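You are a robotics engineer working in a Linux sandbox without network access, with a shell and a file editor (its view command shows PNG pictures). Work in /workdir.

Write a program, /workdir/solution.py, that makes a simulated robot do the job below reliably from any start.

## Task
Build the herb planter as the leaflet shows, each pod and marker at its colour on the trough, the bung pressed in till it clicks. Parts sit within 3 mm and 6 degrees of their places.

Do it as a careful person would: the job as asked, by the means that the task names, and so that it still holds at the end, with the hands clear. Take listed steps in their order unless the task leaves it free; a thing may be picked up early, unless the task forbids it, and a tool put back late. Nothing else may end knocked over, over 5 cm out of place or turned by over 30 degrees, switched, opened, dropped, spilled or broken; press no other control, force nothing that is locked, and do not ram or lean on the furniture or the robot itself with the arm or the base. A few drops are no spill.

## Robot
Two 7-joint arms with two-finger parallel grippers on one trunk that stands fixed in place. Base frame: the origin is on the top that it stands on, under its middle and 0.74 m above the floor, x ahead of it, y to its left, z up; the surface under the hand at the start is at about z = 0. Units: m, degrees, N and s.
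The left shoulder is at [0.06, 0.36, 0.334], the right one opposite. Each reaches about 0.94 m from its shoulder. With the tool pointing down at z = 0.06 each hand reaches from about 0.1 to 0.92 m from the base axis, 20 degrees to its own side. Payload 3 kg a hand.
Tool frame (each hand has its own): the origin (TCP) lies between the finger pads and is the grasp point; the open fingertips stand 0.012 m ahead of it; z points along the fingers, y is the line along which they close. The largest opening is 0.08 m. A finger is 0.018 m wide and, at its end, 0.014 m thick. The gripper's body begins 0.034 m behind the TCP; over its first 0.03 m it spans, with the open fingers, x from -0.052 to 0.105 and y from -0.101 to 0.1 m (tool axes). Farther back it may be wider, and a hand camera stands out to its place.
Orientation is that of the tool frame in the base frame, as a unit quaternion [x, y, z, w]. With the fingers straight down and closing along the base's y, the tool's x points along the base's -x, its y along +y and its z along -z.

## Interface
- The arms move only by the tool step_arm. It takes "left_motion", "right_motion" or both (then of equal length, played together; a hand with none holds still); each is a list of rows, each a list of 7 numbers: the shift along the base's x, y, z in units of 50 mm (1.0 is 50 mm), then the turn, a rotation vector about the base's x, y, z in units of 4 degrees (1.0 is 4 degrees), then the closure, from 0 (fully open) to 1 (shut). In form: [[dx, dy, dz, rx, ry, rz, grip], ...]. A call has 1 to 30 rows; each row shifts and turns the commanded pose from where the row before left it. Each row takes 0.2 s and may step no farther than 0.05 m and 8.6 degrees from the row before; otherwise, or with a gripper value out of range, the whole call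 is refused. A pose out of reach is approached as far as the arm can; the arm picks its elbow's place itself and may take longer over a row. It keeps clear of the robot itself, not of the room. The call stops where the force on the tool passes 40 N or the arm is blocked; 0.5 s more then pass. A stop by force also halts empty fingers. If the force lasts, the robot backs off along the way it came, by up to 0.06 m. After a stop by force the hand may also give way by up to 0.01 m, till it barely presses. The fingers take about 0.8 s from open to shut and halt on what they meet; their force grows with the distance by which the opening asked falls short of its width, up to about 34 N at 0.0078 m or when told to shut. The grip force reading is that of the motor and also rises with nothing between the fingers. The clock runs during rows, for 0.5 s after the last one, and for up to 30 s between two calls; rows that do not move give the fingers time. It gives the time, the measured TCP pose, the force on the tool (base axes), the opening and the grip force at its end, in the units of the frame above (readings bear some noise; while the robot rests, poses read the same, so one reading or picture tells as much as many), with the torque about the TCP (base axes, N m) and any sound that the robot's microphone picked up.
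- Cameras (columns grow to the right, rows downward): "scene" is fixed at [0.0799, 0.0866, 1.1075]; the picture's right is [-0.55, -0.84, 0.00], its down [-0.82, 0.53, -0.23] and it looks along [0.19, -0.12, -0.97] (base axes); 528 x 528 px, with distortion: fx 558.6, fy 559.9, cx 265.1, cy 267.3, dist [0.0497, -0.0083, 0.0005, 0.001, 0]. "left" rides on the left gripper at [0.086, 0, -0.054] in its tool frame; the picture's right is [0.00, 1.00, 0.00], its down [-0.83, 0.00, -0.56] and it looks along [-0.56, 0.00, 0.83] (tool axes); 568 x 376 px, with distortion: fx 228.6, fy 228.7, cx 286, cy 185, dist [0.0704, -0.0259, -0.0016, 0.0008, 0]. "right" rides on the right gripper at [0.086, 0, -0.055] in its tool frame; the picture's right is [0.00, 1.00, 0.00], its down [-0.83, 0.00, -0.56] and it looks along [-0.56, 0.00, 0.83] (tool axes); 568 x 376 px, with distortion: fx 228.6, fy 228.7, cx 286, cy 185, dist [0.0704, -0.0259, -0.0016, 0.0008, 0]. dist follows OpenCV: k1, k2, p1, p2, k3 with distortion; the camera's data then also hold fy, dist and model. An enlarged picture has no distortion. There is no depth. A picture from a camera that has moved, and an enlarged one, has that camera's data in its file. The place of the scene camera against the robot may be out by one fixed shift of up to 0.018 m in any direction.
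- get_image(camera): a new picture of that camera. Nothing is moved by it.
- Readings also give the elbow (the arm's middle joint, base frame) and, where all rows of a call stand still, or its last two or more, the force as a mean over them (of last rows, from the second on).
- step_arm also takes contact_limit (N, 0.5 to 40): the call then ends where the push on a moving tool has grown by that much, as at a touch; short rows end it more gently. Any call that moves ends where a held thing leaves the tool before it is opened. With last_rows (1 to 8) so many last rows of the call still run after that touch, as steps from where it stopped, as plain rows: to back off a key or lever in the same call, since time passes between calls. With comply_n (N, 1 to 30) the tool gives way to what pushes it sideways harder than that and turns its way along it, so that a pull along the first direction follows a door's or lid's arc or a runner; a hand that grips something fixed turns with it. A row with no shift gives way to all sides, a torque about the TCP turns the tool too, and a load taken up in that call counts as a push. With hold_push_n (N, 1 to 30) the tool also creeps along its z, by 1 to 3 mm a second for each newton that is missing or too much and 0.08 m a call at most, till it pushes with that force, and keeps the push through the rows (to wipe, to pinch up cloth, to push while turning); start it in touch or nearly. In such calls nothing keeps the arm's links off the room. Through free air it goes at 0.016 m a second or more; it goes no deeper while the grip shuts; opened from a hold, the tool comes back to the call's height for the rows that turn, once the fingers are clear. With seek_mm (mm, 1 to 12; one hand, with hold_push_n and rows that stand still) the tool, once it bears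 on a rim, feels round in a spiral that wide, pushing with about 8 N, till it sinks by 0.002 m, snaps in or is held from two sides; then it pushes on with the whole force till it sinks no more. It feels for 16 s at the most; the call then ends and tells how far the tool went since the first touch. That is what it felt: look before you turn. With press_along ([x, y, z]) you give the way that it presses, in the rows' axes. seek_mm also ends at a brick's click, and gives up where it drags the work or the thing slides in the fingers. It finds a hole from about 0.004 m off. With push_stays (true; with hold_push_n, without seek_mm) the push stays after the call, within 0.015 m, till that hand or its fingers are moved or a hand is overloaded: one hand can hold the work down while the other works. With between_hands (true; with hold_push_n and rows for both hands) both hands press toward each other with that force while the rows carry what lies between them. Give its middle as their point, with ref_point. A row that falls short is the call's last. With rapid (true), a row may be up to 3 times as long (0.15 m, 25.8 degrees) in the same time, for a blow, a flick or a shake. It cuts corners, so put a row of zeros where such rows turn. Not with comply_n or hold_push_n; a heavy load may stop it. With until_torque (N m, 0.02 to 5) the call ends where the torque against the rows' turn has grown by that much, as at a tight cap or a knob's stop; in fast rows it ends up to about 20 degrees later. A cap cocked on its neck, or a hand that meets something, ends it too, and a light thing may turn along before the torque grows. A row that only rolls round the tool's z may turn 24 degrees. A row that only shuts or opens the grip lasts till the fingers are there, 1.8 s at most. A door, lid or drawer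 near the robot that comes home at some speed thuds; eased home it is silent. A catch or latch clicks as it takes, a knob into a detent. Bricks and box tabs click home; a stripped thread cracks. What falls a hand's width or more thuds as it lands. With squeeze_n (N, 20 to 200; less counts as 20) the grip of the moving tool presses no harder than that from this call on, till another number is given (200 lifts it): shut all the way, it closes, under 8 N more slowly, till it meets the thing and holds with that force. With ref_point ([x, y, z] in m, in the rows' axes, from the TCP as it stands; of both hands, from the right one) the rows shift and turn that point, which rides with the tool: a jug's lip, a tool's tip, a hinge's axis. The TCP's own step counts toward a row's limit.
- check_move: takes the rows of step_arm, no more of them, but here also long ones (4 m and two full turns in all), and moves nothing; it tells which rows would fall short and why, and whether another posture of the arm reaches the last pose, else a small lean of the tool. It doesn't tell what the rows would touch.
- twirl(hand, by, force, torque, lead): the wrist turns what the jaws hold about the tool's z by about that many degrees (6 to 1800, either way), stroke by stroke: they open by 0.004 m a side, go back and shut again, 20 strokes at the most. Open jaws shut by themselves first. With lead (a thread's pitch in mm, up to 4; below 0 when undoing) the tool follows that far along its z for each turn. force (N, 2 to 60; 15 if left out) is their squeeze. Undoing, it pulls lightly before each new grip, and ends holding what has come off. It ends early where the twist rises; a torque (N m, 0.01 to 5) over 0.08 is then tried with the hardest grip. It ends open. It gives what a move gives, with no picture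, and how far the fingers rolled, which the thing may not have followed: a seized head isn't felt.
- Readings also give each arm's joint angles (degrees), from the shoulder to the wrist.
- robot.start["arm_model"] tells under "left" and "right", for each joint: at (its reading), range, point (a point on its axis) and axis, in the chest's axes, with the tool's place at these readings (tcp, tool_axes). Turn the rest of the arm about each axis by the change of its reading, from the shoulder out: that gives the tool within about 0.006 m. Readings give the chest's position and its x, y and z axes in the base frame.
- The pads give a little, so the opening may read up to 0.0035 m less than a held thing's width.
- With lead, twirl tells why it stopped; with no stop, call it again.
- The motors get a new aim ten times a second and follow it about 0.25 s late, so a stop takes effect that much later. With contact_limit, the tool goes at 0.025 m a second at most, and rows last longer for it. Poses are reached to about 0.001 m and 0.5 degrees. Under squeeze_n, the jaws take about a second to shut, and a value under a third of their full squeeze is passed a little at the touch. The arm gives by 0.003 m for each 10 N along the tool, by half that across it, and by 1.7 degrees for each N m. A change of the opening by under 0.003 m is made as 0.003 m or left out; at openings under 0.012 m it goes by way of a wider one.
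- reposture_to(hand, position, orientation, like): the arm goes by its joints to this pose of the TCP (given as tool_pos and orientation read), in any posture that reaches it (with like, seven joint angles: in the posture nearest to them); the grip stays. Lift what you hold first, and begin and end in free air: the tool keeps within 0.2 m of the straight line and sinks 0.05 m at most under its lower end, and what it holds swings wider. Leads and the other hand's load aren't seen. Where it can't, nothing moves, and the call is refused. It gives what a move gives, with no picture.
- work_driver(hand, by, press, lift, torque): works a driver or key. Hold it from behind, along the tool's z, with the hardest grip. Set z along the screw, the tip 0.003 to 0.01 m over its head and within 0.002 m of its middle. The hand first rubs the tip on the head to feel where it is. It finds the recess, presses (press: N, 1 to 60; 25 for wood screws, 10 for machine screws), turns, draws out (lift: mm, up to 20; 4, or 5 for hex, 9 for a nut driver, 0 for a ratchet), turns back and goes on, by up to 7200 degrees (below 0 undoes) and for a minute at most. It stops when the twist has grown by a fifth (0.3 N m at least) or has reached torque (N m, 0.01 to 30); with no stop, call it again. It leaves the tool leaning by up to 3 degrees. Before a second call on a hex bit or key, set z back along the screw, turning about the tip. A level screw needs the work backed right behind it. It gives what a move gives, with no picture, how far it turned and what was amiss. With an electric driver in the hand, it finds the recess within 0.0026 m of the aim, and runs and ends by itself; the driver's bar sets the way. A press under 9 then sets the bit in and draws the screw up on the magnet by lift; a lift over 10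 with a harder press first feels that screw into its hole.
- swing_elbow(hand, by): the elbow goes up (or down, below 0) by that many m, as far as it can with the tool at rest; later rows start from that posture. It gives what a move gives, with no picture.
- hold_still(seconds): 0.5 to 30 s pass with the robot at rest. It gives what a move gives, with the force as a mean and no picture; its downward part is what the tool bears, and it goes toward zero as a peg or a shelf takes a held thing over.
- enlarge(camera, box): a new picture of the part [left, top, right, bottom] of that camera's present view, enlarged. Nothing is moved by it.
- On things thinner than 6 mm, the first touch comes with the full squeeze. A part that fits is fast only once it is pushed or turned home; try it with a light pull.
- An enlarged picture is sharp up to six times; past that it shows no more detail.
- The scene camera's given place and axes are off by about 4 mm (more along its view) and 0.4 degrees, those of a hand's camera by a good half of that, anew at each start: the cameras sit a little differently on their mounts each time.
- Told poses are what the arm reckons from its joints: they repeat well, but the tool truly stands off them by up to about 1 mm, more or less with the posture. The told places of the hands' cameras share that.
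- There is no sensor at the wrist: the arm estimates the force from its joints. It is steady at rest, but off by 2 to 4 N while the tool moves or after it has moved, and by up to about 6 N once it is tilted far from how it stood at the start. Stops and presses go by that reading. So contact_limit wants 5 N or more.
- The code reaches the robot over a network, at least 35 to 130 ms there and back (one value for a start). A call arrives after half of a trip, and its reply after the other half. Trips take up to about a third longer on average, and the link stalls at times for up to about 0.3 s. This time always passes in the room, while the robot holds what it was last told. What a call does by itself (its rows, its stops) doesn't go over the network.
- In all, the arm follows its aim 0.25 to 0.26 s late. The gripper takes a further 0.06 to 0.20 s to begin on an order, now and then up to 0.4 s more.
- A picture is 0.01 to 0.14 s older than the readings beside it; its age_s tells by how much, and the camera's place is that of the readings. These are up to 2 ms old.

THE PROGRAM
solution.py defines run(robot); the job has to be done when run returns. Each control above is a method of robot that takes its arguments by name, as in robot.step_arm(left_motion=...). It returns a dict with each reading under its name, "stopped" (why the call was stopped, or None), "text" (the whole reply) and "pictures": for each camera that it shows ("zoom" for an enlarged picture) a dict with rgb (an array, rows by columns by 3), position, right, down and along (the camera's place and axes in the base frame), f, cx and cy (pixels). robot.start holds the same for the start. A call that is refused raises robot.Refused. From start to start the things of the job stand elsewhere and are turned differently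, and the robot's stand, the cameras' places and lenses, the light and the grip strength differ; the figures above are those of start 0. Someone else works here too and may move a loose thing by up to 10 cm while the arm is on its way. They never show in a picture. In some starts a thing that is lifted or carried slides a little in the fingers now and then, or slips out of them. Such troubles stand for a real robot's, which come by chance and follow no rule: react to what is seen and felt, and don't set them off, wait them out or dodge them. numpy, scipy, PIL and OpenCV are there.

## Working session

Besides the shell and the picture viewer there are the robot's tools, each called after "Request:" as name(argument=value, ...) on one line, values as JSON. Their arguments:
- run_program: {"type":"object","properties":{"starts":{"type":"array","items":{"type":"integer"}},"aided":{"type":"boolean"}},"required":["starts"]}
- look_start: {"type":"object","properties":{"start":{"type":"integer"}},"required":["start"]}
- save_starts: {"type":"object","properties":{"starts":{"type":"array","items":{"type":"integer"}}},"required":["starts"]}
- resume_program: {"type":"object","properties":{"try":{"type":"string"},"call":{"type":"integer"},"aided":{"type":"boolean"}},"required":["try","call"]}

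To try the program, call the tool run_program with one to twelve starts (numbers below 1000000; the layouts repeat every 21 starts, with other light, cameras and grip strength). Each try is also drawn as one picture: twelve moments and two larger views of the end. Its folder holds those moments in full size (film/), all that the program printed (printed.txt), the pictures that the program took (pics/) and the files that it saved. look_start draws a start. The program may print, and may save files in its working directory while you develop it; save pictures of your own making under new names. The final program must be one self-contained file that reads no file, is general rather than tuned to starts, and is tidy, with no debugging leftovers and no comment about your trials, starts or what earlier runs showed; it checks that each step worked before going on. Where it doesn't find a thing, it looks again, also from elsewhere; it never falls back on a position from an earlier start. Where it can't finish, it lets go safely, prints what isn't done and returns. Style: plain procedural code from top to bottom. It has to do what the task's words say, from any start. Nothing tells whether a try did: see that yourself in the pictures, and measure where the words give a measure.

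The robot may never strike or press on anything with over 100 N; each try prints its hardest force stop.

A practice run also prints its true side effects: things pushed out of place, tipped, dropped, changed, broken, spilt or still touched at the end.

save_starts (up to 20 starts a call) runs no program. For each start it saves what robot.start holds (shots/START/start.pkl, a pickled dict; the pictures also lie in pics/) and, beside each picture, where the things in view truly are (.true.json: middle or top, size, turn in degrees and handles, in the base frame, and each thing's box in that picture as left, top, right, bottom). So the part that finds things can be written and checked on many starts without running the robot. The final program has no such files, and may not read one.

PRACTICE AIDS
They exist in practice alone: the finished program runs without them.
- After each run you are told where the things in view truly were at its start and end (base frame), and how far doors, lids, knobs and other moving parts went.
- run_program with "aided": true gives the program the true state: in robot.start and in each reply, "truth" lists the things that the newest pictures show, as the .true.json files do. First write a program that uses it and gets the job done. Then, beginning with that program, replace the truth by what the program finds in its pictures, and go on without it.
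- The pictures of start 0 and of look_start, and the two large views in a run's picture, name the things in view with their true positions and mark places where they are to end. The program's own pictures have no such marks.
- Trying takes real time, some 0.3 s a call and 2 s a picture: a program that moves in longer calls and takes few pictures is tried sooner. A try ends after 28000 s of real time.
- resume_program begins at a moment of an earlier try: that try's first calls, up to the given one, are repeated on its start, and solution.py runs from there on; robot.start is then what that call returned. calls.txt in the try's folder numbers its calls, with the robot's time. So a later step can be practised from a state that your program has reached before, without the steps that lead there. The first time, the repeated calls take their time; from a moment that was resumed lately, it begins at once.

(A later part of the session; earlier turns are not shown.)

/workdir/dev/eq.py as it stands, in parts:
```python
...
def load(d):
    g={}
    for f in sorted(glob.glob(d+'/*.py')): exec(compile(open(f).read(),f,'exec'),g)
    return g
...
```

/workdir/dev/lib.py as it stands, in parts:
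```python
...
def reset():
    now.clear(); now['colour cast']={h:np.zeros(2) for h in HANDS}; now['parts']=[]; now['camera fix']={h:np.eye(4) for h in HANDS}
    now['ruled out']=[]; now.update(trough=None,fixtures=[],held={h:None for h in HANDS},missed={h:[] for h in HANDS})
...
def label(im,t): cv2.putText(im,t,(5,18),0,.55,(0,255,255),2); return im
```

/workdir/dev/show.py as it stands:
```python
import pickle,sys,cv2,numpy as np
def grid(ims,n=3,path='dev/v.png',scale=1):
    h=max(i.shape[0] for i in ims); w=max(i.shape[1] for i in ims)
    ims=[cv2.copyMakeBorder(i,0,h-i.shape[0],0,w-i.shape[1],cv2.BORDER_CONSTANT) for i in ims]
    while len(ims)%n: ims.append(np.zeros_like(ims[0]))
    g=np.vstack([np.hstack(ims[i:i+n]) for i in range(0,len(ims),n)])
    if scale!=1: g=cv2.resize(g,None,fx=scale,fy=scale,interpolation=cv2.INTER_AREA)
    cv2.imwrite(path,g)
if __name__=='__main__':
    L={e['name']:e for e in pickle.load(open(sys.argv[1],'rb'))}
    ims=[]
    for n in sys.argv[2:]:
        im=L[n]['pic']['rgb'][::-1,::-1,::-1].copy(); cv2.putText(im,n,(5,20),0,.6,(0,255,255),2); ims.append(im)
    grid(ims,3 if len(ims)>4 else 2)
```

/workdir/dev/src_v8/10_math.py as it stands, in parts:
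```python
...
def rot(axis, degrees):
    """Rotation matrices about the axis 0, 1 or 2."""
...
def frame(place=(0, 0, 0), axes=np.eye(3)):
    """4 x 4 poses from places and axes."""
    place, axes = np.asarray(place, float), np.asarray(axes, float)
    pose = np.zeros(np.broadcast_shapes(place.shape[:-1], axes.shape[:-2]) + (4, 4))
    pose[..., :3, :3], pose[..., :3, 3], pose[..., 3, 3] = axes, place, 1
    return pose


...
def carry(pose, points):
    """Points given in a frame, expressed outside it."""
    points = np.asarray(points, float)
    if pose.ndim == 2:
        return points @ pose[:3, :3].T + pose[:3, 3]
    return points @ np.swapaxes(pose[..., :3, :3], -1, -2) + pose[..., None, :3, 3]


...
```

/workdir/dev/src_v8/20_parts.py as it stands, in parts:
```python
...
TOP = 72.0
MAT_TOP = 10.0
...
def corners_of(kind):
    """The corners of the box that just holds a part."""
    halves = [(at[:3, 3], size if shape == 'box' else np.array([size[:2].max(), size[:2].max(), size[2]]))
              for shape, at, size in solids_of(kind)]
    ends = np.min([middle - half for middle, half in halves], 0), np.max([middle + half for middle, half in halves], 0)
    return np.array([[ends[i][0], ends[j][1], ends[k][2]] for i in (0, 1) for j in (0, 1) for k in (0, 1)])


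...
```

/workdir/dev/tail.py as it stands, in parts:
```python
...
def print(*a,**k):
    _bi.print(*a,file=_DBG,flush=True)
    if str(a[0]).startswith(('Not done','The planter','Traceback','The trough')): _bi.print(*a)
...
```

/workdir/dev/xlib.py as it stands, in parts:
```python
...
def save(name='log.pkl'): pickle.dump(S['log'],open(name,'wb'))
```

```bash
cd /workdir && cat src/80_handle.py
```

```text
# ---------------------------------------------------------------- taking and placing

GENTLE_GRIP, FIRM_GRIP = 20, 200
TOUCH = 7
LIGHT_PUSH = 10
BUNG_PUSHES = (30, 35, 40)
SHUT_TIPS = 12.8
LOW_EYE = TOP + 55

# The plate's way in: how far its lowest corner is from its place along, across and up, and the plate's two tilts.
PLATE_WAY = [(2.5, 2.5, 10, 2, 7), (2.5, 2.5, 3, 2, 7), (-1.2, 2.5, 3, 2, 7), (-1.2, 2.5, 3, 0, 7),
             (-0.5, -1.4, 3, 0, 7), (-0.5, -1.4, 3, 0, 0), (-0.3, -0.5, 3, 0, 0)]


def go_to(hand, joints):
    there = travel(hand, joints)
    play(hand, [np.zeros(6)] * (1 if there else 5))
    if not there:
        raise Setback('the %s arm found no free way' % hand)


def come_down(hand, tool, way, height, leeway=0):
    """Lines the tool up with a pose where it is, then comes down along a way to a height over it, slowly at the end.
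    Gives how far above that height it has ended, as after a touch; some leeway may be allowed for that."""
    start = aim_of(hand)
    above = max(height, (start[:3, 3] - tool[:3, 3]) @ way)
    stops = [start] + [shifted(tool, way * level) for level in (above, min(above, max(height, 7)), height)]
    rows = [row for one, two, stride in zip(stops, stops[1:], (5, 4.5, 1.5)) for row in rows_to(one, two, stride)]
    play(hand, rows + [np.zeros(6)], contact_limit=TOUCH + 2)
    miss = (tool_of(hand) - stops[-1])[:3, 3]
    if np.linalg.norm(miss - way * np.clip(miss @ way, 0, leeway)) > 3.2:
        now['missed'][hand].append(tool)
        raise Setback('the %s hand was held up on its way down' % hand)
    return miss @ way


def rise(hand):
    """Takes a hand, with what it holds, straight up until it is clear of everything; after a stop it starts anew."""
    for _ in range(3):
        scene = scene_for(hand)
        tools = np.array([shifted(tool_of(hand), height * UP) for height in range(0, 260, 10)])
        clear = ball_gap(scene['solids'], tools, scene['balls']) > 19
        top = tools[clear.argmax() if clear.any() else 12]
        slow = shifted(tools[0], UP * min(18, top[2, 3] - tools[0][2, 3]))
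        if clear[0] or not play(hand, rows_to(tools[0], slow, 6) + rows_to(slow, top, 15) + [np.zeros(6)]):
            return


def refit(views, part, spreads):
    """Corrects a loose part's pose from close views. One that stood square is taken to stand so still, unless they
    speak against it; in its holder it cannot lean far. If the last view should show it and does not, it is lost."""
    kind, hiders = part['kind'], solids_around(part)
    if fit(views[-1:], kind, part['pose'], [[0.1] * 6], hiders)[2] < 20:
        return
    score, pose = rated(views, part, part['pose'], spreads)
    if score < SURE:
        other_score, other = best_rest(views, part, pose, (0, MAT_TOP, TOP))
        if other_score > max(SURE, 1.3 * score):
            score, pose = other_score, other
    score, pose = grounded(views, part, score, pose)
    if tilt_of(part['pose']) < 1 < tilt_of(pose):
        square = rated(views, part, part['pose'], [[*spread[:2], 1, 0.2, 0.2, spread[5]] for spread in spreads])
        homes = np.reshape(HOLDER_PLACES.get(family(kind), []), (-1, 3))
        in_holder = (np.linalg.norm(carry(now['mat'], homes) - square[1][:3, 3], axis=1) < 5).any()
        leans = not (in_holder and tilt_of(pose) > 6) and outdoes(views, kind, pose, square[1], hiders)
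        if square[0] > LIKELY and not leans:
            score, pose = square
    if min(score, fit(views[-1:], kind, pose, [[0.5] * 6], hiders, slack=0.5)[0]) < 0.8 * LIKELY:
        lose(part, 'is not where it was')
    part['pose'] = levelled(kind, pose)


def take(plan):
    """Looks at a part from above, then from nearer, grips it and lifts it."""
    part, hand, hold = plan['part'], plan['hand'], plan['hold']
    kind = part['kind']
    set_jaws(hand, hold['width'] + SPARE_OPENING)
    go_to(hand, plan['joints'])
    pose, way, views = plan['pose'], unit((plan['top'] - plan['tool'])[:3, 3]), []
    for height, spreads in ((24, [[6, 6, 2, 5, 5, 8], [2, 2, 1.5, 4, 4, 3]]), (0, [[1.5, 1.5, 1.5, 3, 3, 2]])):
        views.append(close_up(hand, box_of(part), 6 + height / 2))
        refit(views, part, spreads)
        pose = spun_like(kind, part['pose'], pose)
        tool = pose @ hold['tool']
        balls = np.vstack([PALM_BALLS, finger_balls(opening_of(hand))])
        if np.linalg.norm((tool - plan['tool'])[:3, 3]) > 12 or ball_gap(solids_around(part), tool, balls) < -1.5:
            raise Setback('the %s has to be taken another way' % kind)
        if come_down(hand, tool, way, height, hold['leeway']) > 0.8 and not height:
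            play(hand, [np.append(0.8 * way, np.zeros(3)), np.zeros(6)])
    for squeeze in (GENTLE_GRIP, FIRM_GRIP) if kind in ('bar', 'post', 'bung') else (GENTLE_GRIP,):
        set_jaws(hand, 0, squeeze_n=squeeze)
    if not -4 < opening_of(hand) - hold['width'] < 2:
        set_jaws(hand, max(opening_of(hand), hold['width']) + SPARE_OPENING)
        now['missed'][hand].append(tool)
        raise Setback('the fingers did not close on the %s' % kind)
    in_hand = inverse(tool_of(hand)) @ pose
    in_hand[1, 3] -= carry(in_hand, hold['tool'][:3, 3])[1]
    part.update({'in hand': in_hand, 'gripped': in_hand, 'hold': hold, 'width': opening_of(hand),
                 'bound for': plan['goal']['step'], 'has stuck': False})
    now['held'][hand] = part
    rise(hand)


def look_in_hand(hand, views):
    """Measures how the part sits in the fingers: as it was gripped, unless the pictures show that it has slid or,
    beyond that, turned."""
    part, tool = now['held'][hand], tool_of(hand)
    kind, hiders, gripped = part['kind'], things_around(part), tool @ part['gripped']
    close = [0.8, 0.6, 0.8, 0.6, 0.5, 0.6]
    _, pose, _ = fit(views, kind, gripped, [close], hiders, tool, 0.15)
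    for spreads in ([[2, 0.6, 3.5, 0.6, 0.5, 0.6], close], [[4, 1, 5, 2, 10, 3], [1.5, 0.6, 1.5, 1, 3, 1]]):
        _, rival, _ = best_of([fit(views, kind, shifted(gripped, -drop * UP), spreads, hiders, tool, 0.15)
                               for drop in (1, 6, 12)])
        if outdoes(views, kind, rival, pose, hiders):
            pose, part['gripped'] = rival, inverse(tool) @ rival
    part.update({'pose': pose, 'in hand': inverse(tool) @ pose})


def track_trough(views, part):
    """Corrects the trough's pose from close views round a part; tells whether they show it. The farther it seems to
    have moved, the better the match has to be."""
    hiders = [solid for other in now['parts'] if other['pose'] is not None
              for solid in placed(other['pose'], solids_of(other['kind']))]
    pivot = frame([*part['pose'][:2, 3], TOP], now['trough'][:3, :3])
    spreads = [[3, 3, 1, 0.1, 0.1, 1], [0.7, 0.7, 0.7, 0.1, 0.1, 0.3]]
    score, pose, seen = fit(views, 'trough', now['trough'], spreads, hiders, pivot, 0.15)
    moved = np.linalg.norm(carry(pose, corners_of('trough')) - carry(now['trough'], corners_of('trough')), axis=1).max()
    if score > LIKELY + min(moved, 4.5) / 20 and seen > 12:
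        set_trough(pose)
        return True
    return False


def look_at_trough(hand, views):
    """Gives how the trough's pose has changed, by some views or else by a wider one. If it has gone from its place,
    it is sought anew."""
    before, part = now['trough'], now['held'][hand]
    if not (track_trough(views, part) or track_trough([close_up(hand, carry(before, corners_of('trough')))], part)):
        regain_trough(hand)
        raise Setback('the trough was not where it had been')
    return now['trough'] @ inverse(before)


def peer_from(hand, offset):
    """Measures the trough from a little way off, where it shows better, and comes back; gives how it has changed."""
    row = np.append(offset, np.zeros(3)) / 4
    play(hand, [row] * 4 + [np.zeros(6)] * 2)
    change = look_at_trough(hand, [])
    play(hand, [-row] * 4 + [np.zeros(6)] * 2)
    return change


def eye_height(hand):
    return (tool_of(hand) @ MOUNT[hand])[2, 3]


def line_up(hand, pose, step):
    """Looks at the held part and its seat, comes down to just over the rim, and looks again until the part stands
    square over it. Gives the part's pose at the seat as it is seen from there. The bar hides its seat, and a camera
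    that is nearly level with the trough's top cannot tell where a seat is, so these look from elsewhere first."""
    part = now['held'][hand]
    kind, planned = part['kind'], part['in hand']
    depth = depth_of(kind) if step else 0
    if step and kind == 'bar':
        pose = peer_from(hand, -55 * now['trough'][:3, 1]) @ pose
    elif step and eye_height(hand) < LOW_EYE + 3:
        pose = peer_from(hand, (LOW_EYE + 45 - eye_height(hand)) * UP) @ pose
    for look in range(4):
        views = [close_up(hand, box_of(part))]
        seat_shows = step and kind != 'bar' and eye_height(hand) > LOW_EYE
        if seat_shows:
            mouth = [(x, y, depth + z) for x in (-30, 30) for y in (-30, 30) for z in (0, 20)]
            views.append(close_up(hand, carry(pose, mouth)))
        look_in_hand(hand, views)
        if seat_shows:
            pose = look_at_trough(hand, views) @ pose
        if np.linalg.norm(turn_between(planned, part['in hand'])) > 6:
            raise Setback('the %s has turned in the fingers' % kind)
        pose = spun_like(kind, pose, part['pose'])
        askew = np.linalg.norm(turn_between(part['pose'], pose))
        if look and askew < 0.3 + 0.15 * look and np.linalg.norm((pose - part['pose'])[:2, 3]) < 2:
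            break
        come_down(hand, pose @ inverse(part['in hand']), UP, depth + 5)
    return pose


def sink(hand, place):
    """Takes the TCP over a place, then down to it until it touches, slowly at both ends; gives how far short it is."""
    start = aim_of(hand)
    over = frame([*place[:2], start[2, 3]], start[:3, :3])
    way = max(0, start[2, 3] - place[2] + 1.5)
    stops = [shifted(over, -UP * depth) for depth in (0, min(9, way), max(min(9, way), way - 6), way)]
    rows = rows_to(start, over, 2)
    for upper, lower, stride in zip(stops, stops[1:], (1, 3.5, 1)):
        rows += rows_to(upper, lower, stride)
    play(hand, rows + [np.zeros(6)], contact_limit=TOUCH)
    return tool_of(hand)[2, 3] - place[2]


def tuck_in(hand, pose):
    """Gets the plate, which has hardly any play, past the rim: a corner dips in first, then an end and a side are
    slid to their walls and laid level. Gives the TCP's place for the plate's seat."""
    in_hand = now['held'][hand]['in hand']
    sides = np.sign([inverse(in_hand)[0, 3], inverse(in_hand)[1, 0], 1])
    corner, tools = corners_of('plate')[-1] * sides * [1, 1, 0], [aim_of(hand)]
    for along, across, up, pitch, roll in PLATE_WAY:
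        tipped = frame(corner + sides * [-along, -across, up], rot(1, sides[0] * pitch) @ rot(0, -sides[1] * roll))
        tools.append(pose @ tipped @ frame(-corner) @ inverse(in_hand))
    rows = [row for one, two in zip(tools, tools[1:]) for row in rows_to(one, two, 1)]
    if play(hand, rows + [np.zeros(6)], contact_limit=2 * TOUCH):
        raise Setback('the plate has caught on the rim')
    return tools[-1][:3, 3] - PLATE_WAY[-1][2] * UP


def insert(hand, place, short):
    """Lowers the held part into its seat. Where it catches, it is pushed a little and, unless it is the plate, which
    would jam, it feels round. One that stops well inside for a second time may have slid in the fingers, and is left
    for a look to judge."""
    part = now['held'][hand]
    kind, depth = part['kind'], depth_of(part['kind'])
    usual = (short + 1.5, short + max(2, depth / 7))
    wanted, allowed = {'plate': (0.6, 0.6), 'bung': (depth - 2, depth - 2)}.get(kind, usual)
    if part['has stuck']:
        allowed = max(allowed, 0.4 * depth)
    left = sink(hand, place)
    if left > wanted:
        play(hand, [np.zeros(6)] * 6, hold_push_n=LIGHT_PUSH, press_along=[0, 0, -1])
        left = sink(hand, np.append(aim_of(hand)[:2, 3], place[2]))
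    if left > allowed and kind != 'plate':
        play(hand, [np.zeros(6)] * 3, hold_push_n=LIGHT_PUSH, seek_mm=3, press_along=[0, 0, -1])
        left = sink(hand, np.append(aim_of(hand)[:2, 3], place[2]))
    if left > allowed:
        part['has stuck'] = True
        raise Setback('the %s stuck %.0f mm short of its seat' % (kind, left))


def let_go(hand):
    part = now['held'][hand]
    set_jaws(hand, part['width'] + SPARE_OPENING)
    now['held'][hand] = None
    rise(hand)
    part['pose'] = levelled(part['kind'], settled(part))


def put(hand, goal):
    """Carries the held part over its goal, lines it up, lowers it until it sits, and lets go."""
    part, step = now['held'][hand], goal['step']
    kind = part['kind']
    holds = [{'tool': inverse(part['in hand']), 'width': part['width']}]
    if np.abs(carry(part['hold']['tool'] @ part['in hand'], corners_of(kind)) - corners_of(kind)).max() < 3:
        holds.append(part['hold'])
    stances = (stance(hand, part, ways_to_put(part, hold, goal), joints_of(hand)) for hold in holds)
    chosen = next(filter(None, stances), None)
    if chosen is None:
        raise Setback('the %s cannot be put there as it is held' % kind)
    go_to(hand, chosen['joints'])
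    short = chosen['pose'][2, 3] - seat_pose(step)[2, 3] if step else 0
    pose = line_up(hand, shifted(chosen['pose'], -short * UP), step)
    place = pose[:3, 3] - tool_of(hand)[:3, :3] @ part['in hand'][:3, 3]
    now['heard'], part['bound for'] = '', step
    if step:
        insert(hand, tuck_in(hand, pose) if kind == 'plate' else place, short)
    else:
        sink(hand, place)
    let_go(hand)
    part['shifts'] += 1
    if step:
        part.update(pose=levelled(kind, pose), seat=None if step['spare'] else step, checked=False)


def carry_to_spot(hand):
    """Takes the held part over a free spot, turning it only about the vertical."""
    part = now['held'][hand]
    middle = box_of(part).mean(0)
    tools = [frame([*spot[:2], middle[2]], rot(2, yaw)) @ shifted(tool_of(hand), -middle)
             for spot in free_spots(part, 5) for yaw in range(0, 360, 30)]
    joints = best_posture(hand, tools) if tools else None
    if joints is not None:
        go_to(hand, joints)


def set_down(hand):
    """Frees a hand of its part on a free spot: in one of the ways that it can rest, or failing that as it is held."""
    part = now['held'][hand]
    for tilt in sorted(RESTS[family(part['kind'])], key=lambda rest: abs(rest - tilt_of(part['pose']))):
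        for goal in resting_goals(part, tilt) if now['held'][hand] else []:
            if now['held'][hand]:
                attempt(put, hand, goal)
    if now['held'][hand]:
        attempt(carry_to_spot, hand)
    if now['held'][hand]:
        part['bound for'] = None
        sink(hand, tool_of(hand)[:3, 3] - UP * (box_of(part)[:, 2].min() + 5))
        let_go(hand)
        lose(part, 'has been set down as it was held')


def attempt(action, *arguments):
    """Gives an action's result, or None after a setback, from which the hands back off."""
    try:
        return action(*arguments)
    except Setback as setback:
        print('Setback: %s.' % setback)
    for hand in HANDS:
        attempt(rise, hand)
    return None


def has_clicked():
    return 'snap' in now['heard'] or 'click' in now['heard']


def press_home(part, push):
    """Presses the bung with the shut fingertips until it clicks or, unheard, stands no higher than when it is home."""
    head = corners_of('bung')[-1, 2] + SHUT_TIPS
    ways = ways_to_take(part, {'tool': frame([0, 0, head + depth_of('bung') + 2], DOWN), 'width': -SPARE_OPENING})
    stances = {hand: stance(hand, part, ways, joints_of(hand)) for hand in HANDS}
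    chosen = cheapest(dict(option, hand=hand) for hand, option in stances.items() if option)
    if chosen is None:
        raise Setback('the bung cannot be reached')
    hand, home = chosen['hand'], np.append(chosen['tool'][:2, 3], SEAT_HEIGHTS['bung'][0] + head)
    set_jaws(hand, 0, squeeze_n=GENTLE_GRIP)
    go_to(hand, chosen['joints'])
    come_down(hand, chosen['tool'], UP, 3)
    sink(hand, home)
    play(hand, [[0, 0, -1, 0, 0, 0]] * 26, contact_limit=push)
    left = tool_of(hand)[2, 3] - home[2]
    rise(hand)
    if not has_clicked() and abs(left) > 1.5:
        raise Setback('the bung has not clicked home')
    return True


def seated_pose(views, part):
    """How well some views show a part that has been put on its seat, and its pose there."""
    track_trough(views, part)
    kind, hiders = part['kind'], solids_around(part)
    seated = fit(views, kind, part['pose'], [[1.2, 1.2, 1.2, 1.5, 1.5, 1]], hiders)
    spreads = [[4, 4, 5, 7, 7, 2], [1.5, 1.5, 1.5, 2, 2, 1]]
    loose = best_of([fit(views, kind, shifted(part['pose'], height * UP), spreads, hiders) for height in (0, 7, 14)])
    score, pose, seen = loose if outdoes(views, kind, loose[1], seated[1], hiders) else seated
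    return score * min(1, seen / 20), pose


def confirm(part):
    """Checks in a picture that a part sits at its seat, and from other sides as well if there is doubt, if it has
    stuck before, or if it is the bar, whose far end does not show from where it was let go."""
    hands = sorted(HANDS, key=lambda hand: np.linalg.norm((tool_of(hand) - part['pose'])[:3, 3]))
    score, pose = seated_pose([close_up(hands[0], box_of(part), 25)], part)
    views, more = [], views_round(part, hands)
    fewest = 2 if part['has stuck'] else 1 if part['kind'] == 'bar' else 0
    for count in range(3):
        if score > SURE and sits_at(part['seat'], pose) and count >= fewest:
            return
        views += islice(more, 1)
        score, pose = seated_pose(views, part)
    if score < (SURE + LIKELY) / 2:
        lose(part, 'does not show at its seat')
    if not sits_at(part['seat'], pose):
        part.update(pose=levelled(part['kind'], pose), seat=None)
        raise Setback('the %s does not sit right' % part['kind'])
```

```bash
cd /workdir && cat > dev/stub.py <<'EOF'
def run(robot):
    print('\n'.join(l for l in robot.start['text'].splitlines() if not l.startswith(('right', 'chest'))))
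EOF
cp dev/stub.py solution.py; cat runs/043_start130/printed.txt | tail -40
```

```text
Setback: the right hand was held up on its way down.
Setback: the left hand was held up on its way down.
Setback: the bung is not where it was.
Setback: the left arm found no free way.
Setback: the bung has slipped out of the fingers.
Setback: the left arm found no free way.
Setback: the left arm found no free way.
Setback: the left arm found no free way.
Setback: the left hand was held up on its way down.
Setback: the left hand was held up on its way down.
Setback: the bung cannot be put there as it is held.
Setback: the bung cannot be put there as it is held.
Setback: the bung has been set down as it was held.
Setback: the trough was not where it had been.
Setback: the bung has not clicked home.
The planter is built.
```

Request:
resume_program(try="043_start130", call=477)

```text
start 130: the program ran to its end; ended at 1100 s after 0 calls; force stops 0; side effects: none; picture: runs/044_start130/film.png
truly, at the start (base frame, m): herb planter trough middle [0.308, -0.08, 0.041], turned -90.0 degrees; pot plate middle [0.194, -0.08, 0.018], turned -90.0 degrees; pot basket middle [0.22, -0.325, 0.038], turned -173.0 degrees; seedling dome middle [0.161, -0.44, 0.037], turned 2.0 degrees; basil pod middle [0.29, 0.145, 0.042], turned -90.0 degrees; basil marker middle [0.255, 0.21, 0.034], turned -90.0 degrees; pot basket middle [0.307, -0.315, 0.038], turned -90.0 degrees; seedling dome middle [0.269, -0.481, 0.034], turned -12.0 degrees; thyme pod middle [0.441, 0.188, 0.042], turned 0.0 degrees; thyme marker middle [0.31, 0.21, 0.034], turned -90.0 degrees; pot basket middle [0.383, -0.302, 0.038], turned -65.0 degrees; seedling dome middle [0.446, -0.415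, 0.037], turned 79.0 degrees; chives pod middle [0.197, 0.086, 0.042], turned 35.0 degrees; chives marker middle [0.2, 0.21, 0.034], turned -90.0 degrees; gauge tube middle [0.215, 0.275, 0.052], turned -90.0 degrees; level float middle [0.28, 0.275, 0.06], turned -90.0 degrees
truly, at the end (base frame, m): herb planter trough middle [0.307, -0.08, 0.041], turned -90.0 degrees; pot plate middle [0.314, -0.081, 0.077], turned -90.0 degrees; pot basket middle [0.313, -0.146, 0.066], turned -123.0 degrees; seedling dome middle [0.395, -0.165, 0.067], turned 143.0 degrees; basil pod middle [0.315, -0.014, 0.073], turned -88.0 degrees; basil marker middle [0.268, -0.014, 0.079], turned -90.0 degrees; pot basket middle [0.313, -0.081, 0.066], turned -35.0 degrees; seedling dome middle [0.388, -0.06, 0.08], turned 164.0 degrees; thyme pod middle [0.313, -0.082, 0.074], turned -64.0 degrees; thyme marker middle [0.268, -0.08, 0.079], turned -90.0 degrees; pot basket middle [0.314, -0.014, 0.066], turned -12.0 degrees; seedling dome middle [0.395, 0.009, 0.068], turned 59.0 degrees; chives pod middle [0.315, -0.147, 0.073], turned -4.0 degrees; chives marker middle [0.268, -0.146, 0.079], turned -90.0 degrees; gauge tube middle [0.215, 0.275, 0.052], turned -90.0 degrees; level float middle [0.28, 0.275, 0.06], turned -90.0 degrees
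t: 1099.7
left_tool_pos: [0.4011, -0.1947, 0.1452]
left_orientation: [0.785, 0.571, 0.231, -0.064]
left_contact_force: [0.2, -0.7, -0.6]
left_moment: [0.03, 0.16, -0.08]
left_opening: 0.0
left_gripper_force: 0.1
left_joint angles: [60.0, 37.8, 5.7, 91.4, -30.6, 67.5, -26.9]
left_elbow: [0.1821, 0.132, 0.534]
```

```bash
cd /workdir && md5sum solution.py dev/final_v8.py && ls runs/044_start130 runs/044_start130/film && tail -30 runs/044_start130/calls.txt; ls runs/043_start130 runs/043_start130/film; ls runs/043_start130/pics | sed -n 230,290p
```

```text
d7d5248757fc6866947a4e50a6936fde  solution.py
bb626a836627fd1302a5b3ae1753c503  dev/final_v8.py
runs/044_start130:
calls.txt
film
film.png
printed.txt
solution.py

runs/044_start130/film:
00_0s.png
01_42s.png
02_96s.png
03_144s.png
04_186s.png
05_265s.png
06_331s.png
07_466s.png
08_584s.png
09_818s.png
10_975s.png
11_1100s.png
448 1021.9 s reposture_to
449 1023.2 s reposture_to
450 1029.6 s reposture_to
451 1031.5 s reposture_to
452 1032.3 s step_arm
453 1032.3 s enlarge
454 1058.2 s step_arm
455 1059.3 s reposture_to
456 1060.2 s reposture_to
457 1062.0 s step_arm
458 1062.8 s step_arm
459 1062.8 s enlarge
460 1067.7 s step_arm
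461 1067.7 s enlarge
462 1070.7 s step_arm
463 1074.1 s step_arm
464 1076.0 s step_arm
465 1078.6 s step_arm
466 1081.0 s step_arm
467 1082.3 s step_arm
468 1083.9 s step_arm
469 1085.4 s step_arm
470 1087.2 s step_arm
471 1088.8 s step_arm
472 1090.2 s reposture_to
473 1091.4 s reposture_to
474 1093.8 s reposture_to
475 1096.0 s reposture_to
476 1098.8 s reposture_to
477 1099.7 s reposture_to
runs/043_start130:
calls.txt
film
film.png
pics
printed.txt
solution.py

runs/043_start130/film:
00_0s.png
01_42s.png
02_126s.png
03_186s.png
04_265s.png
05_367s.png
06_581s.png
07_816s.png
08_1023s.png
09_1199s.png
10_1493s.png
11_1692s.png
393_zoom.png
394_zoom.json
394_zoom.png
396_zoom.json
396_zoom.png
397_zoom.json
397_zoom.png
402_zoom.json
402_zoom.png
407_zoom.json
407_zoom.png
414_zoom.json
414_zoom.png
417_zoom.json
417_zoom.png
425_zoom.json
425_zoom.png
426_zoom.json
426_zoom.png
442_zoom.json
442_zoom.png
443_zoom.json
443_zoom.png
448_zoom.json
448_zoom.png
453_zoom.json
453_zoom.png
459_zoom.json
459_zoom.png
461_zoom.json
461_zoom.png
497_zoom.json
497_zoom.png
498_zoom.json
498_zoom.png
503_zoom.json
503_zoom.png
512_zoom.json
512_zoom.png
521_zoom.json
521_zoom.png
523_zoom.json
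523_zoom.png
570_zoom.json
570_zoom.png
592_zoom.json
592_zoom.png
624_zoom.json
624_zoom.png
625_zoom.json
625_zoom.png
630_zoom.json
630_zoom.png
631_zoom.json
631_zoom.png
636_zoom.json
636_zoom.png
646_zoom.json
646_zoom.png
655_zoom.json
655_zoom.png
```

View /workdir/runs/044_start130/film.png

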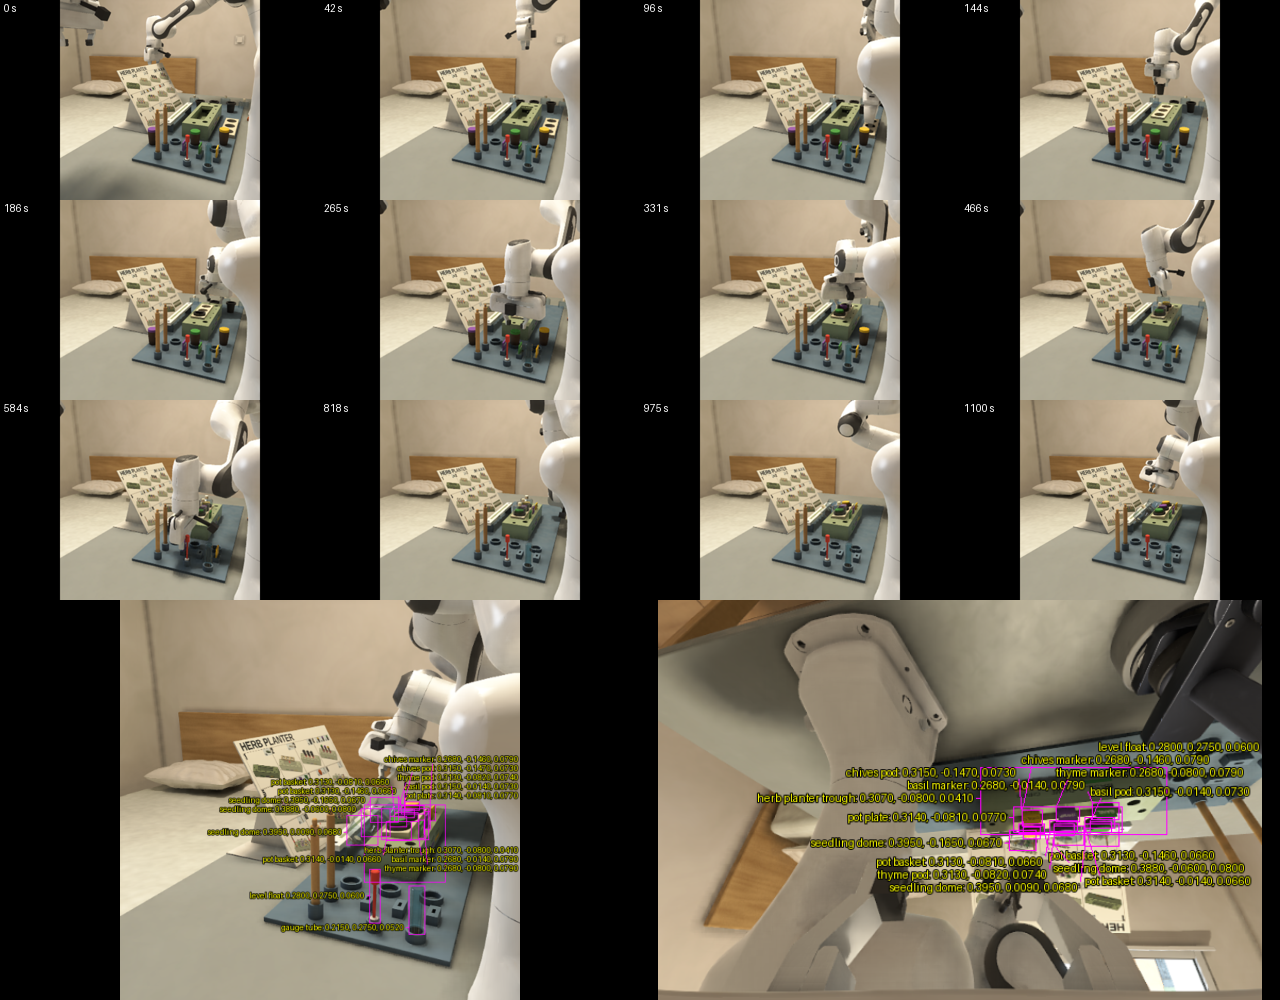

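Request:
resume_program(try="043_start130", call=486)

```text
start 130: the program ran to its end; ended at 1115 s after 0 calls; force stops 0; side effects: none; picture: runs/045_start130/film.png
truly, at the start (base frame, m): herb planter trough middle [0.308, -0.08, 0.041], turned -90.0 degrees; pot plate middle [0.194, -0.08, 0.018], turned -90.0 degrees; pot basket middle [0.22, -0.325, 0.038], turned -173.0 degrees; seedling dome middle [0.161, -0.44, 0.037], turned 2.0 degrees; basil pod middle [0.29, 0.145, 0.042], turned -90.0 degrees; basil marker middle [0.255, 0.21, 0.034], turned -90.0 degrees; pot basket middle [0.307, -0.315, 0.038], turned -90.0 degrees; seedling dome middle [0.269, -0.481, 0.034], turned -12.0 degrees; thyme pod middle [0.441, 0.188, 0.042], turned 0.0 degrees; thyme marker middle [0.31, 0.21, 0.034], turned -90.0 degrees; pot basket middle [0.383, -0.302, 0.038], turned -65.0 degrees; seedling dome middle [0.446, -0.415, 0.037], turned 79.0 degrees; chives pod middle [0.197, 0.086, 0.042], turned 35.0 degrees; chives marker middle [0.2, 0.21, 0.034], turned -90.0 degrees; gauge tube middle [0.215, 0.275, 0.052], turned -90.0 degrees; level float middle [0.28, 0.275, 0.06], turned -90.0 degrees
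truly, at the end (base frame, m): herb planter trough middle [0.307, -0.08, 0.041], turned -90.0 degrees; pot plate middle [0.314, -0.081, 0.077], turned -90.0 degrees; pot basket middle [0.313, -0.146, 0.066], turned -123.0 degrees; seedling dome middle [0.395, -0.165, 0.067], turned 143.0 degrees; basil pod middle [0.315, -0.014, 0.073], turned -88.0 degrees; basil marker middle [0.268, -0.014, 0.079], turned -90.0 degrees; pot basket middle [0.313, -0.081, 0.066], turned -35.0 degrees; seedling dome middle [0.388, -0.06, 0.08], turned 164.0 degrees; thyme pod middle [0.313, -0.082, 0.074], turned -64.0 degrees; thyme marker middle [0.268, -0.08, 0.079], turned -90.0 degrees; pot basket middle [0.314, -0.014, 0.066], turned -12.0 degrees; seedling dome middle [0.395, 0.009, 0.068], turned 59.0 degrees; chives pod middle [0.315, -0.147, 0.073], turned -4.0 degrees; chives marker middle [0.268, -0.146, 0.079], turned -90.0 degrees; gauge tube middle [0.215, 0.275, 0.052], turned -90.0 degrees; level float middle [0.28, 0.275, 0.06], turned -90.0 degrees
t: 1114.7
left_tool_pos: [0.3471, -0.3601, 0.1299]
left_orientation: [-0.683, 0.694, -0.16, -0.161]
left_contact_force: [-0.9, 2.7, -1.4]
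left_mean force: [-0.93, 2.68, -1.49]
left_moment: [-0.13, 0.05, -0.11]
left_opening: 0.0
left_gripper_force: 0.0
left_joint angles: [39.0, 52.2, 33.5, 88.8, -29.1, 23.8, -190.4]
left_elbow: [0.258, 0.1411, 0.4728]
left joints allow a turn about the tool's z of: [30.0, -240.0]
```

```bash
cd /workdir; sed -n 425,456p runs/043_start130/calls.txt; ls runs/043_start130/pics | grep png | tr '\n' ' ' | cut -c1-2600; grep -c enlarge runs/043_start130/calls.txt; wc -l runs/043_start130/calls.txt
```

```text
425 967.9 s reposture_to
426 970.7 s reposture_to
427 972.4 s reposture_to
428 973.9 s reposture_to
429 976.8 s reposture_to
430 979.8 s reposture_to
431 981.3 s reposture_to
432 983.4 s reposture_to
433 985.4 s reposture_to
434 987.3 s reposture_to
435 989.7 s reposture_to
436 994.3 s reposture_to
437 1000.6 s reposture_to
438 1001.3 s step_arm
439 1001.4 s enlarge
440 1001.4 s enlarge
441 1011.7 s reposture_to
442 1013.4 s reposture_to
443 1015.0 s reposture_to
444 1015.8 s step_arm
445 1015.8 s enlarge
446 1017.8 s reposture_to
447 1020.8 s reposture_to
448 1023.2 s reposture_to
449 1024.5 s reposture_to
450 1030.9 s reposture_to
451 1032.8 s reposture_to
452 1033.6 s step_arm
453 1033.6 s enlarge
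454 1059.5 s step_arm
455 1062.5 s reposture_to
456 1063.5 s reposture_to
000_left.png 000_right.png 000_scene.png 005_zoom.png 006_zoom.png 010_zoom.png 011_zoom.png 015_zoom.png 016_zoom.png 019_zoom.png 020_zoom.png 025_zoom.png 026_zoom.png 030_zoom.png 031_zoom.png 034_zoom.png 035_zoom.png 039_zoom.png 040_zoom.png 048_zoom.png 051_zoom.png 059_zoom.png 060_zoom.png 063_zoom.png 064_zoom.png 072_zoom.png 079_zoom.png 082_zoom.png 089_zoom.png 090_zoom.png 092_zoom.png 093_zoom.png 098_zoom.png 107_zoom.png 109_zoom.png 116_zoom.png 117_zoom.png 120_zoom.png 121_zoom.png 126_zoom.png 130_zoom.png 133_zoom.png 139_zoom.png 140_zoom.png 143_zoom.png 144_zoom.png 148_zoom.png 156_zoom.png 159_zoom.png 165_zoom.png 166_zoom.png 169_zoom.png 170_zoom.png 174_zoom.png 181_zoom.png 183_zoom.png 190_zoom.png 191_zoom.png 193_zoom.png 194_zoom.png 199_zoom.png 207_zoom.png 209_zoom.png 223_zoom.png 224_zoom.png 226_zoom.png 227_zoom.png 231_zoom.png 236_zoom.png 238_zoom.png 244_zoom.png 245_zoom.png 248_zoom.png 249_zoom.png 253_zoom.png 258_zoom.png 260_zoom.png 266_zoom.png 267_zoom.png 269_zoom.png 270_zoom.png 275_zoom.png 280_zoom.png 282_zoom.png 288_zoom.png 289_zoom.png 291_zoom.png 296_zoom.png 301_zoom.png 303_zoom.png 310_zoom.png 311_zoom.png 313_zoom.png 314_zoom.png 320_zoom.png 325_zoom.png 327_zoom.png 334_zoom.png 335_zoom.png 337_zoom.png 338_zoom.png 342_zoom.png 348_zoom.png 350_zoom.png 357_zoom.png 359_zoom.png 366_zoom.png 367_zoom.png 369_zoom.png 370_zoom.png 381_zoom.png 383_zoom.png 390_zoom.png 391_zoom.png 393_zoom.png 394_zoom.png 396_zoom.png 397_zoom.png 402_zoom.png 407_zoom.png 414_zoom.png 417_zoom.png 425_zoom.png 426_zoom.png 442_zoom.png 443_zoom.png 448_zoom.png 453_zoom.png 459_zoom.png 461_zoom.png 497_zoom.png 498_zoom.png 503_zoom.png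 512_zoom.png 521_zoom.png 523_zoom.png 570_zoom.png 592_zoom.png 624_zoom.png 625_zoom.png 630_zoom.png 631_zoom.png 636_zoom.png 646_zoom.png 655_zoom.png 657_zoom.png 666_zoom.png 669_zoom.png 670_zoom.png 674_zoom.png 676_zoom.png 679_zoom.png 711_zoom.png 713_zoom.png 719_zoom.png 721_zoom.png 731_zoom.png 733_zoom.png 741_zoom.png 742_zoom.png 745_zoom.png 746_zoom.png 750_zoom.png 755_zoom.png 757_zoom.png 764_zoom.png 765_zoom.png 767_zoom.png 768_zoom.png 773_zoom.png 777_zoom.png 780_zoom.png 787_zoom.png 788_zoom.png 790_zoom.png 791_zoom.png 795_zoom.png 800_zoom.png 802_zoom.png 809_zoom.png 810_zoom.png 812_zoom.png 813_zoom.png 817_zoom.png 822_zoom.png 824_zoom.png 834_zoom.png 836_zoom.png 838_zoom.png 842_zoom.png 845_zoom.png 
188
739 runs/043_start130/calls.txt
```

```bash
cd /workdir && cp dev/final_v8.py solution.py && md5sum solution.py && python3 - <<'EOF'
import glob,os,json
calls=[l.split() for l in open('runs/043_start130/calls.txt')]
enl=[c for c in calls if c[-1]=='enlarge']
pics=sorted(glob.glob('runs/043_start130/pics/*_zoom.png'))
for c,p in zip(enl,pics):
    if 395<int(c[0])<600:
        j=json.load(open(p[:-3]+'json'))
        print(c[0],c[1],os.path.basename(p),[round(x,3) for x in j['position']],[round(x,2) for x in j['along']],round(j['f']))
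EOF
cat dev/lib.py | head -60; cat dev/ov2.py
```

```text
bb626a836627fd1302a5b3ae1753c503  solution.py
398 879.1 448_zoom.png [0.169, -0.116, 0.137] [-0.64, -0.64, -0.42] 861
403 890.1 453_zoom.png [0.047, -0.236, 0.217] [0.22, 0.14, -0.96] 845
408 928.7 459_zoom.png [0.081, -0.126, 0.14] [-0.21, -0.81, -0.55] 812
410 933.5 461_zoom.png [0.083, -0.125, 0.065] [-0.21, -0.81, -0.55] 972
439 1001.4 497_zoom.png [-0.19, -0.189, 0.305] [0.83, -0.18, -0.52] 354
440 1001.4 498_zoom.png [-0.19, -0.189, 0.305] [0.83, -0.18, -0.52] 356
445 1015.8 503_zoom.png [0.061, -0.198, 0.16] [0.56, 0.12, -0.82] 683
453 1033.6 512_zoom.png [0.119, -0.102, 0.147] [-0.0, -0.71, -0.7] 641
459 1066.2 521_zoom.png [0.077, -0.102, 0.169] [0.28, -0.54, -0.79] 1026
461 1071.0 523_zoom.png [0.077, -0.103, 0.094] [0.28, -0.54, -0.79] 969
487 1133.9 570_zoom.png [0.345, -0.412, 0.216] [0.0, 0.14, -0.99] 717
501 1164.8 592_zoom.png [0.426, -0.405, 0.179] [-0.52, 0.31, -0.8] 723
521 1211.5 624_zoom.png [0.121, -0.189, 0.369] [-0.0, 0.31, -0.95] 354
522 1211.5 625_zoom.png [0.121, -0.189, 0.369] [-0.0, 0.31, -0.95] 356
527 1217.2 630_zoom.png [0.02, -0.16, 0.406] [0.47, 0.0, -0.88] 354
528 1217.2 631_zoom.png [0.02, -0.16, 0.406] [0.47, 0.0, -0.88] 356
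533 1230.5 636_zoom.png [0.059, -0.165, 0.16] [0.58, 0.0, -0.82] 652
543 1250.6 646_zoom.png [0.136, -0.081, 0.147] [-0.15, -0.69, -0.7] 626
551 1272.0 655_zoom.png [0.096, -0.177, 0.213] [-0.06, -0.04, -1.0] 1240
553 1279.3 657_zoom.png [0.092, -0.179, 0.136] [-0.01, -0.0, -1.0] 1212
562 1303.6 666_zoom.png [0.301, 0.139, 0.172] [-0.26, -0.97, -0.06] 325
565 1310.4 669_zoom.png [0.289, -0.091, 0.498] [0.31, 0.0, -0.95] 354
566 1310.4 670_zoom.png [0.289, -0.091, 0.498] [0.31, 0.0, -0.95] 356
570 1326.9 674_zoom.png [0.316, -0.009, 0.172] [-0.3, -0.95, -0.06] 325
572 1328.8 676_zoom.png [0.316, -0.009, 0.119] [-0.3, -0.95, -0.06] 845
574 1333.3 679_zoom.png [0.318, -0.008, 0.059] [-0.3, -0.95, -0.04] 844
import glob,pickle,sys,time
sys.path.insert(0,'/workdir/dev')
from show import grid
for _f in sorted(glob.glob('/workdir/src/*.py')): exec(compile(open(_f).read(),_f,'exec'))
np.set_printoptions(precision=2,suppress=True,linewidth=170)
STARTS=[0,1,3,4,5,6,8,9,11,12,14,17]
def reset():
    now.clear(); now['colour cast']={h:np.zeros(2) for h in HANDS}; now['parts']=[]; now['camera fix']={h:np.eye(4) for h in HANDS}
    now['ruled out']=[]; now.update(trough=None,fixtures=[],held={h:None for h in HANDS},missed={h:[] for h in HANDS})
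def prep(v):
    v['smooth']=cv2.GaussianBlur(np.float32(v['rgb']),(0,0),0.7); return v
def survey_of(s):
    V,t=pickle.load(open(f'/workdir/runs/012_start{s}/survey.pkl','rb'))
    return [prep(v) for p in V for v in p],t
def kind_of(n):
    for a,b in (('basil','green'),('thyme','purple'),('chives','yellow')):
        if a in n: return n.replace(a,b)
    return n.split()[-1]
def draw(v,items,hiders=(),flip=True,scale=1):
    im=cv2.resize(v['rgb'][:,:,::-1].copy(),None,fx=scale,fy=scale,interpolation=cv2.INTER_CUBIC)
    for kind,pose in items:
        eye=camera_of(v)[:3,3]; P,T,N,C=outline(kind,pose,eye)
        P=P[(P-eye)@camera_of(v)[:3,2]>10]
        if len(P): P=P[~hidden(list(hiders)+hand_solids(v['tool'],v['opening']),eye,P)]
        for a in (project(v,P)+.5)*scale-.5:
            if abs(a).max()<5000: cv2.circle(im,(int(a[0]*16),int(a[1]*16)),14,(255,0,255),-1,cv2.LINE_AA,4)
    return im[::-1,::-1].copy() if flip else im
def pv(p): return np.concatenate([p[:3,3],[angle(p[:3,2],UP),heading(p[:3,0])]])
def load_run(d):
    d=d if d.startswith('runs') else sorted(glob.glob('/workdir/runs/'+d+'*'))[0]
    L=pickle.load(open(d+'/log.pkl','rb')); L['files']=sorted(glob.glob(d+'/pics/*_zoom.png'),key=lambda f:int(f.split('/')[-1].split('_')[0])); return L
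def view_of(L,i):
    v=dict(L['views'][i]); v['rgb']=cv2.imread(L['files'][i])[:,:,::-1].copy(); v['id']=i; return prep(v)
def restore(L,e):
    reset(); now.update(pickle.loads(pickle.dumps(e['state']))); return [view_of(L,i) for i in e['views']],now['parts'][e['idx']]
def label(im,t): cv2.putText(im,t,(5,18),0,.55,(0,255,255),2); return im
exec(open('/workdir/dev/lib.py').read())
ims=[]; cache={}
for a in sys.argv[1:]:
    r,i=a.split(':'); L=cache.setdefault(r,None) or load_run(r); cache[r]=L
    i=int(i)-1; E=[e for e in L['fits'] if e['views'][-1:]==[i] or (i in e['views'] and e['tag']!='refit')]
    reset(); now.update(L['world']); v=view_of(L,i); items=[]
    for e in E[-2:]:
        restore(L,e); items.append(('trough',e['result'][1]) if e['tag']=='trough' else (e['kind'],e['result'][1] if 'result' in e else e['pose']))
    ims.append(label(draw(v,items),a+' '+' '.join(e['tag'] for e in E[-2:])))
grid(ims,3 if len(ims)>4 else 2)
```

```bash
cd /workdir && python3 - <<'EOF'
from PIL import Image
fs=['07_816s','08_1023s','09_1199s','10_1493s']
ims=[Image.open(f'runs/043_start130/film/{f}.png').convert('RGB') for f in fs]
print(ims[0].size)
w,h=ims[0].size
o=Image.new('RGB',(2*w,2*h))
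for i,im in enumerate(ims): o.paste(im,((i%2)*w,(i//2)*h))
o.save('dev/v.png')
EOF
```

```text
(640, 400)
```

View /workdir/dev/v.png

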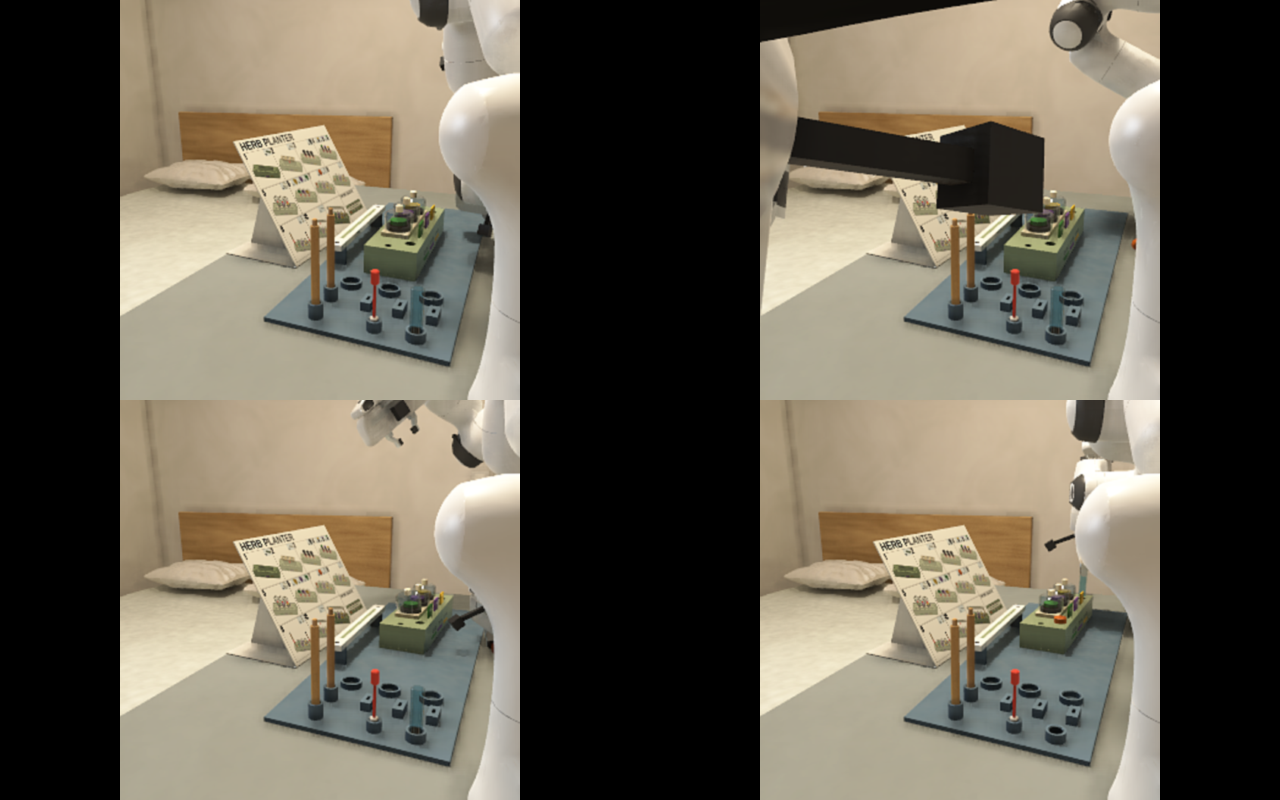

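```bash
cd /workdir && cat > dev/t130.py <<'EOF'
exec(open('/workdir/dev/lib.py').read())
import json
reset()
ims=[]
for n in ('498','570','592','624'):
    j=json.load(open(f'runs/043_start130/pics/{n}_zoom.json'))
    im=cv2.imread(f'runs/043_start130/pics/{n}_zoom.png')
    if n=='498': print(j.keys())
    R=np.array([j['right'],j['down'],j['along']]); p=np.array(j['position'])*1000
    def pr(P):
        c=(P-p)@R.T
        return np.c_[c[:,0]/c[:,2]*j['f']+j['cx'],c[:,1]/c[:,2]*j['f']+j['cy']],c[:,2]
    C=corners_of('trough')
    for (x,y,a),col in (((308,-80,-90),(0,0,255)),((308,-180,-90),(0,255,255)),((307,-228,-93),(255,0,255))):
        T=frame([x,y,MAT_TOP],rot(2,a))
        lo,hi=C.min(0),C.max(0)
        ring=np.array([[lo[0],lo[1],hi[2]],[hi[0],lo[1],hi[2]],[hi[0],hi[1],hi[2]],[lo[0],hi[1],hi[2]],[lo[0],lo[1],hi[2]]])
        pts=np.concatenate([np.linspace(u,v,60) for u,v in zip(ring,ring[1:])])
        W=carry(T,pts); W[:,2]=TOP
        q,d=pr(W)
        for a_,dd in zip(q,d):
            if dd>10 and abs(a_).max()<3000: cv2.circle(im,(int(a_[0]),int(a_[1])),1,col,-1)
    ims.append(label(im,n))
print(C.min(0),C.max(0),TOP,MAT_TOP)
grid(ims,2)
EOF
OMP_NUM_THREADS=1 python3 dev/t130.py; cat dev/show.py | head -20
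```

```text
dict_keys(['position', 'right', 'down', 'along', 'f', 'cx', 'cy', 'age_s'])
[-165.   -52.5   71.9] [165.   52.5  72. ] 72.0 10.0
import pickle,sys,cv2,numpy as np
def grid(ims,n=3,path='dev/v.png',scale=1):
    h=max(i.shape[0] for i in ims); w=max(i.shape[1] for i in ims)
    ims=[cv2.copyMakeBorder(i,0,h-i.shape[0],0,w-i.shape[1],cv2.BORDER_CONSTANT) for i in ims]
    while len(ims)%n: ims.append(np.zeros_like(ims[0]))
    g=np.vstack([np.hstack(ims[i:i+n]) for i in range(0,len(ims),n)])
    if scale!=1: g=cv2.resize(g,None,fx=scale,fy=scale,interpolation=cv2.INTER_AREA)
    cv2.imwrite(path,g)
if __name__=='__main__':
    L={e['name']:e for e in pickle.load(open(sys.argv[1],'rb'))}
    ims=[]
    for n in sys.argv[2:]:
        im=L[n]['pic']['rgb'][::-1,::-1,::-1].copy(); cv2.putText(im,n,(5,20),0,.6,(0,255,255),2); ims.append(im)
    grid(ims,3 if len(ims)>4 else 2)
```

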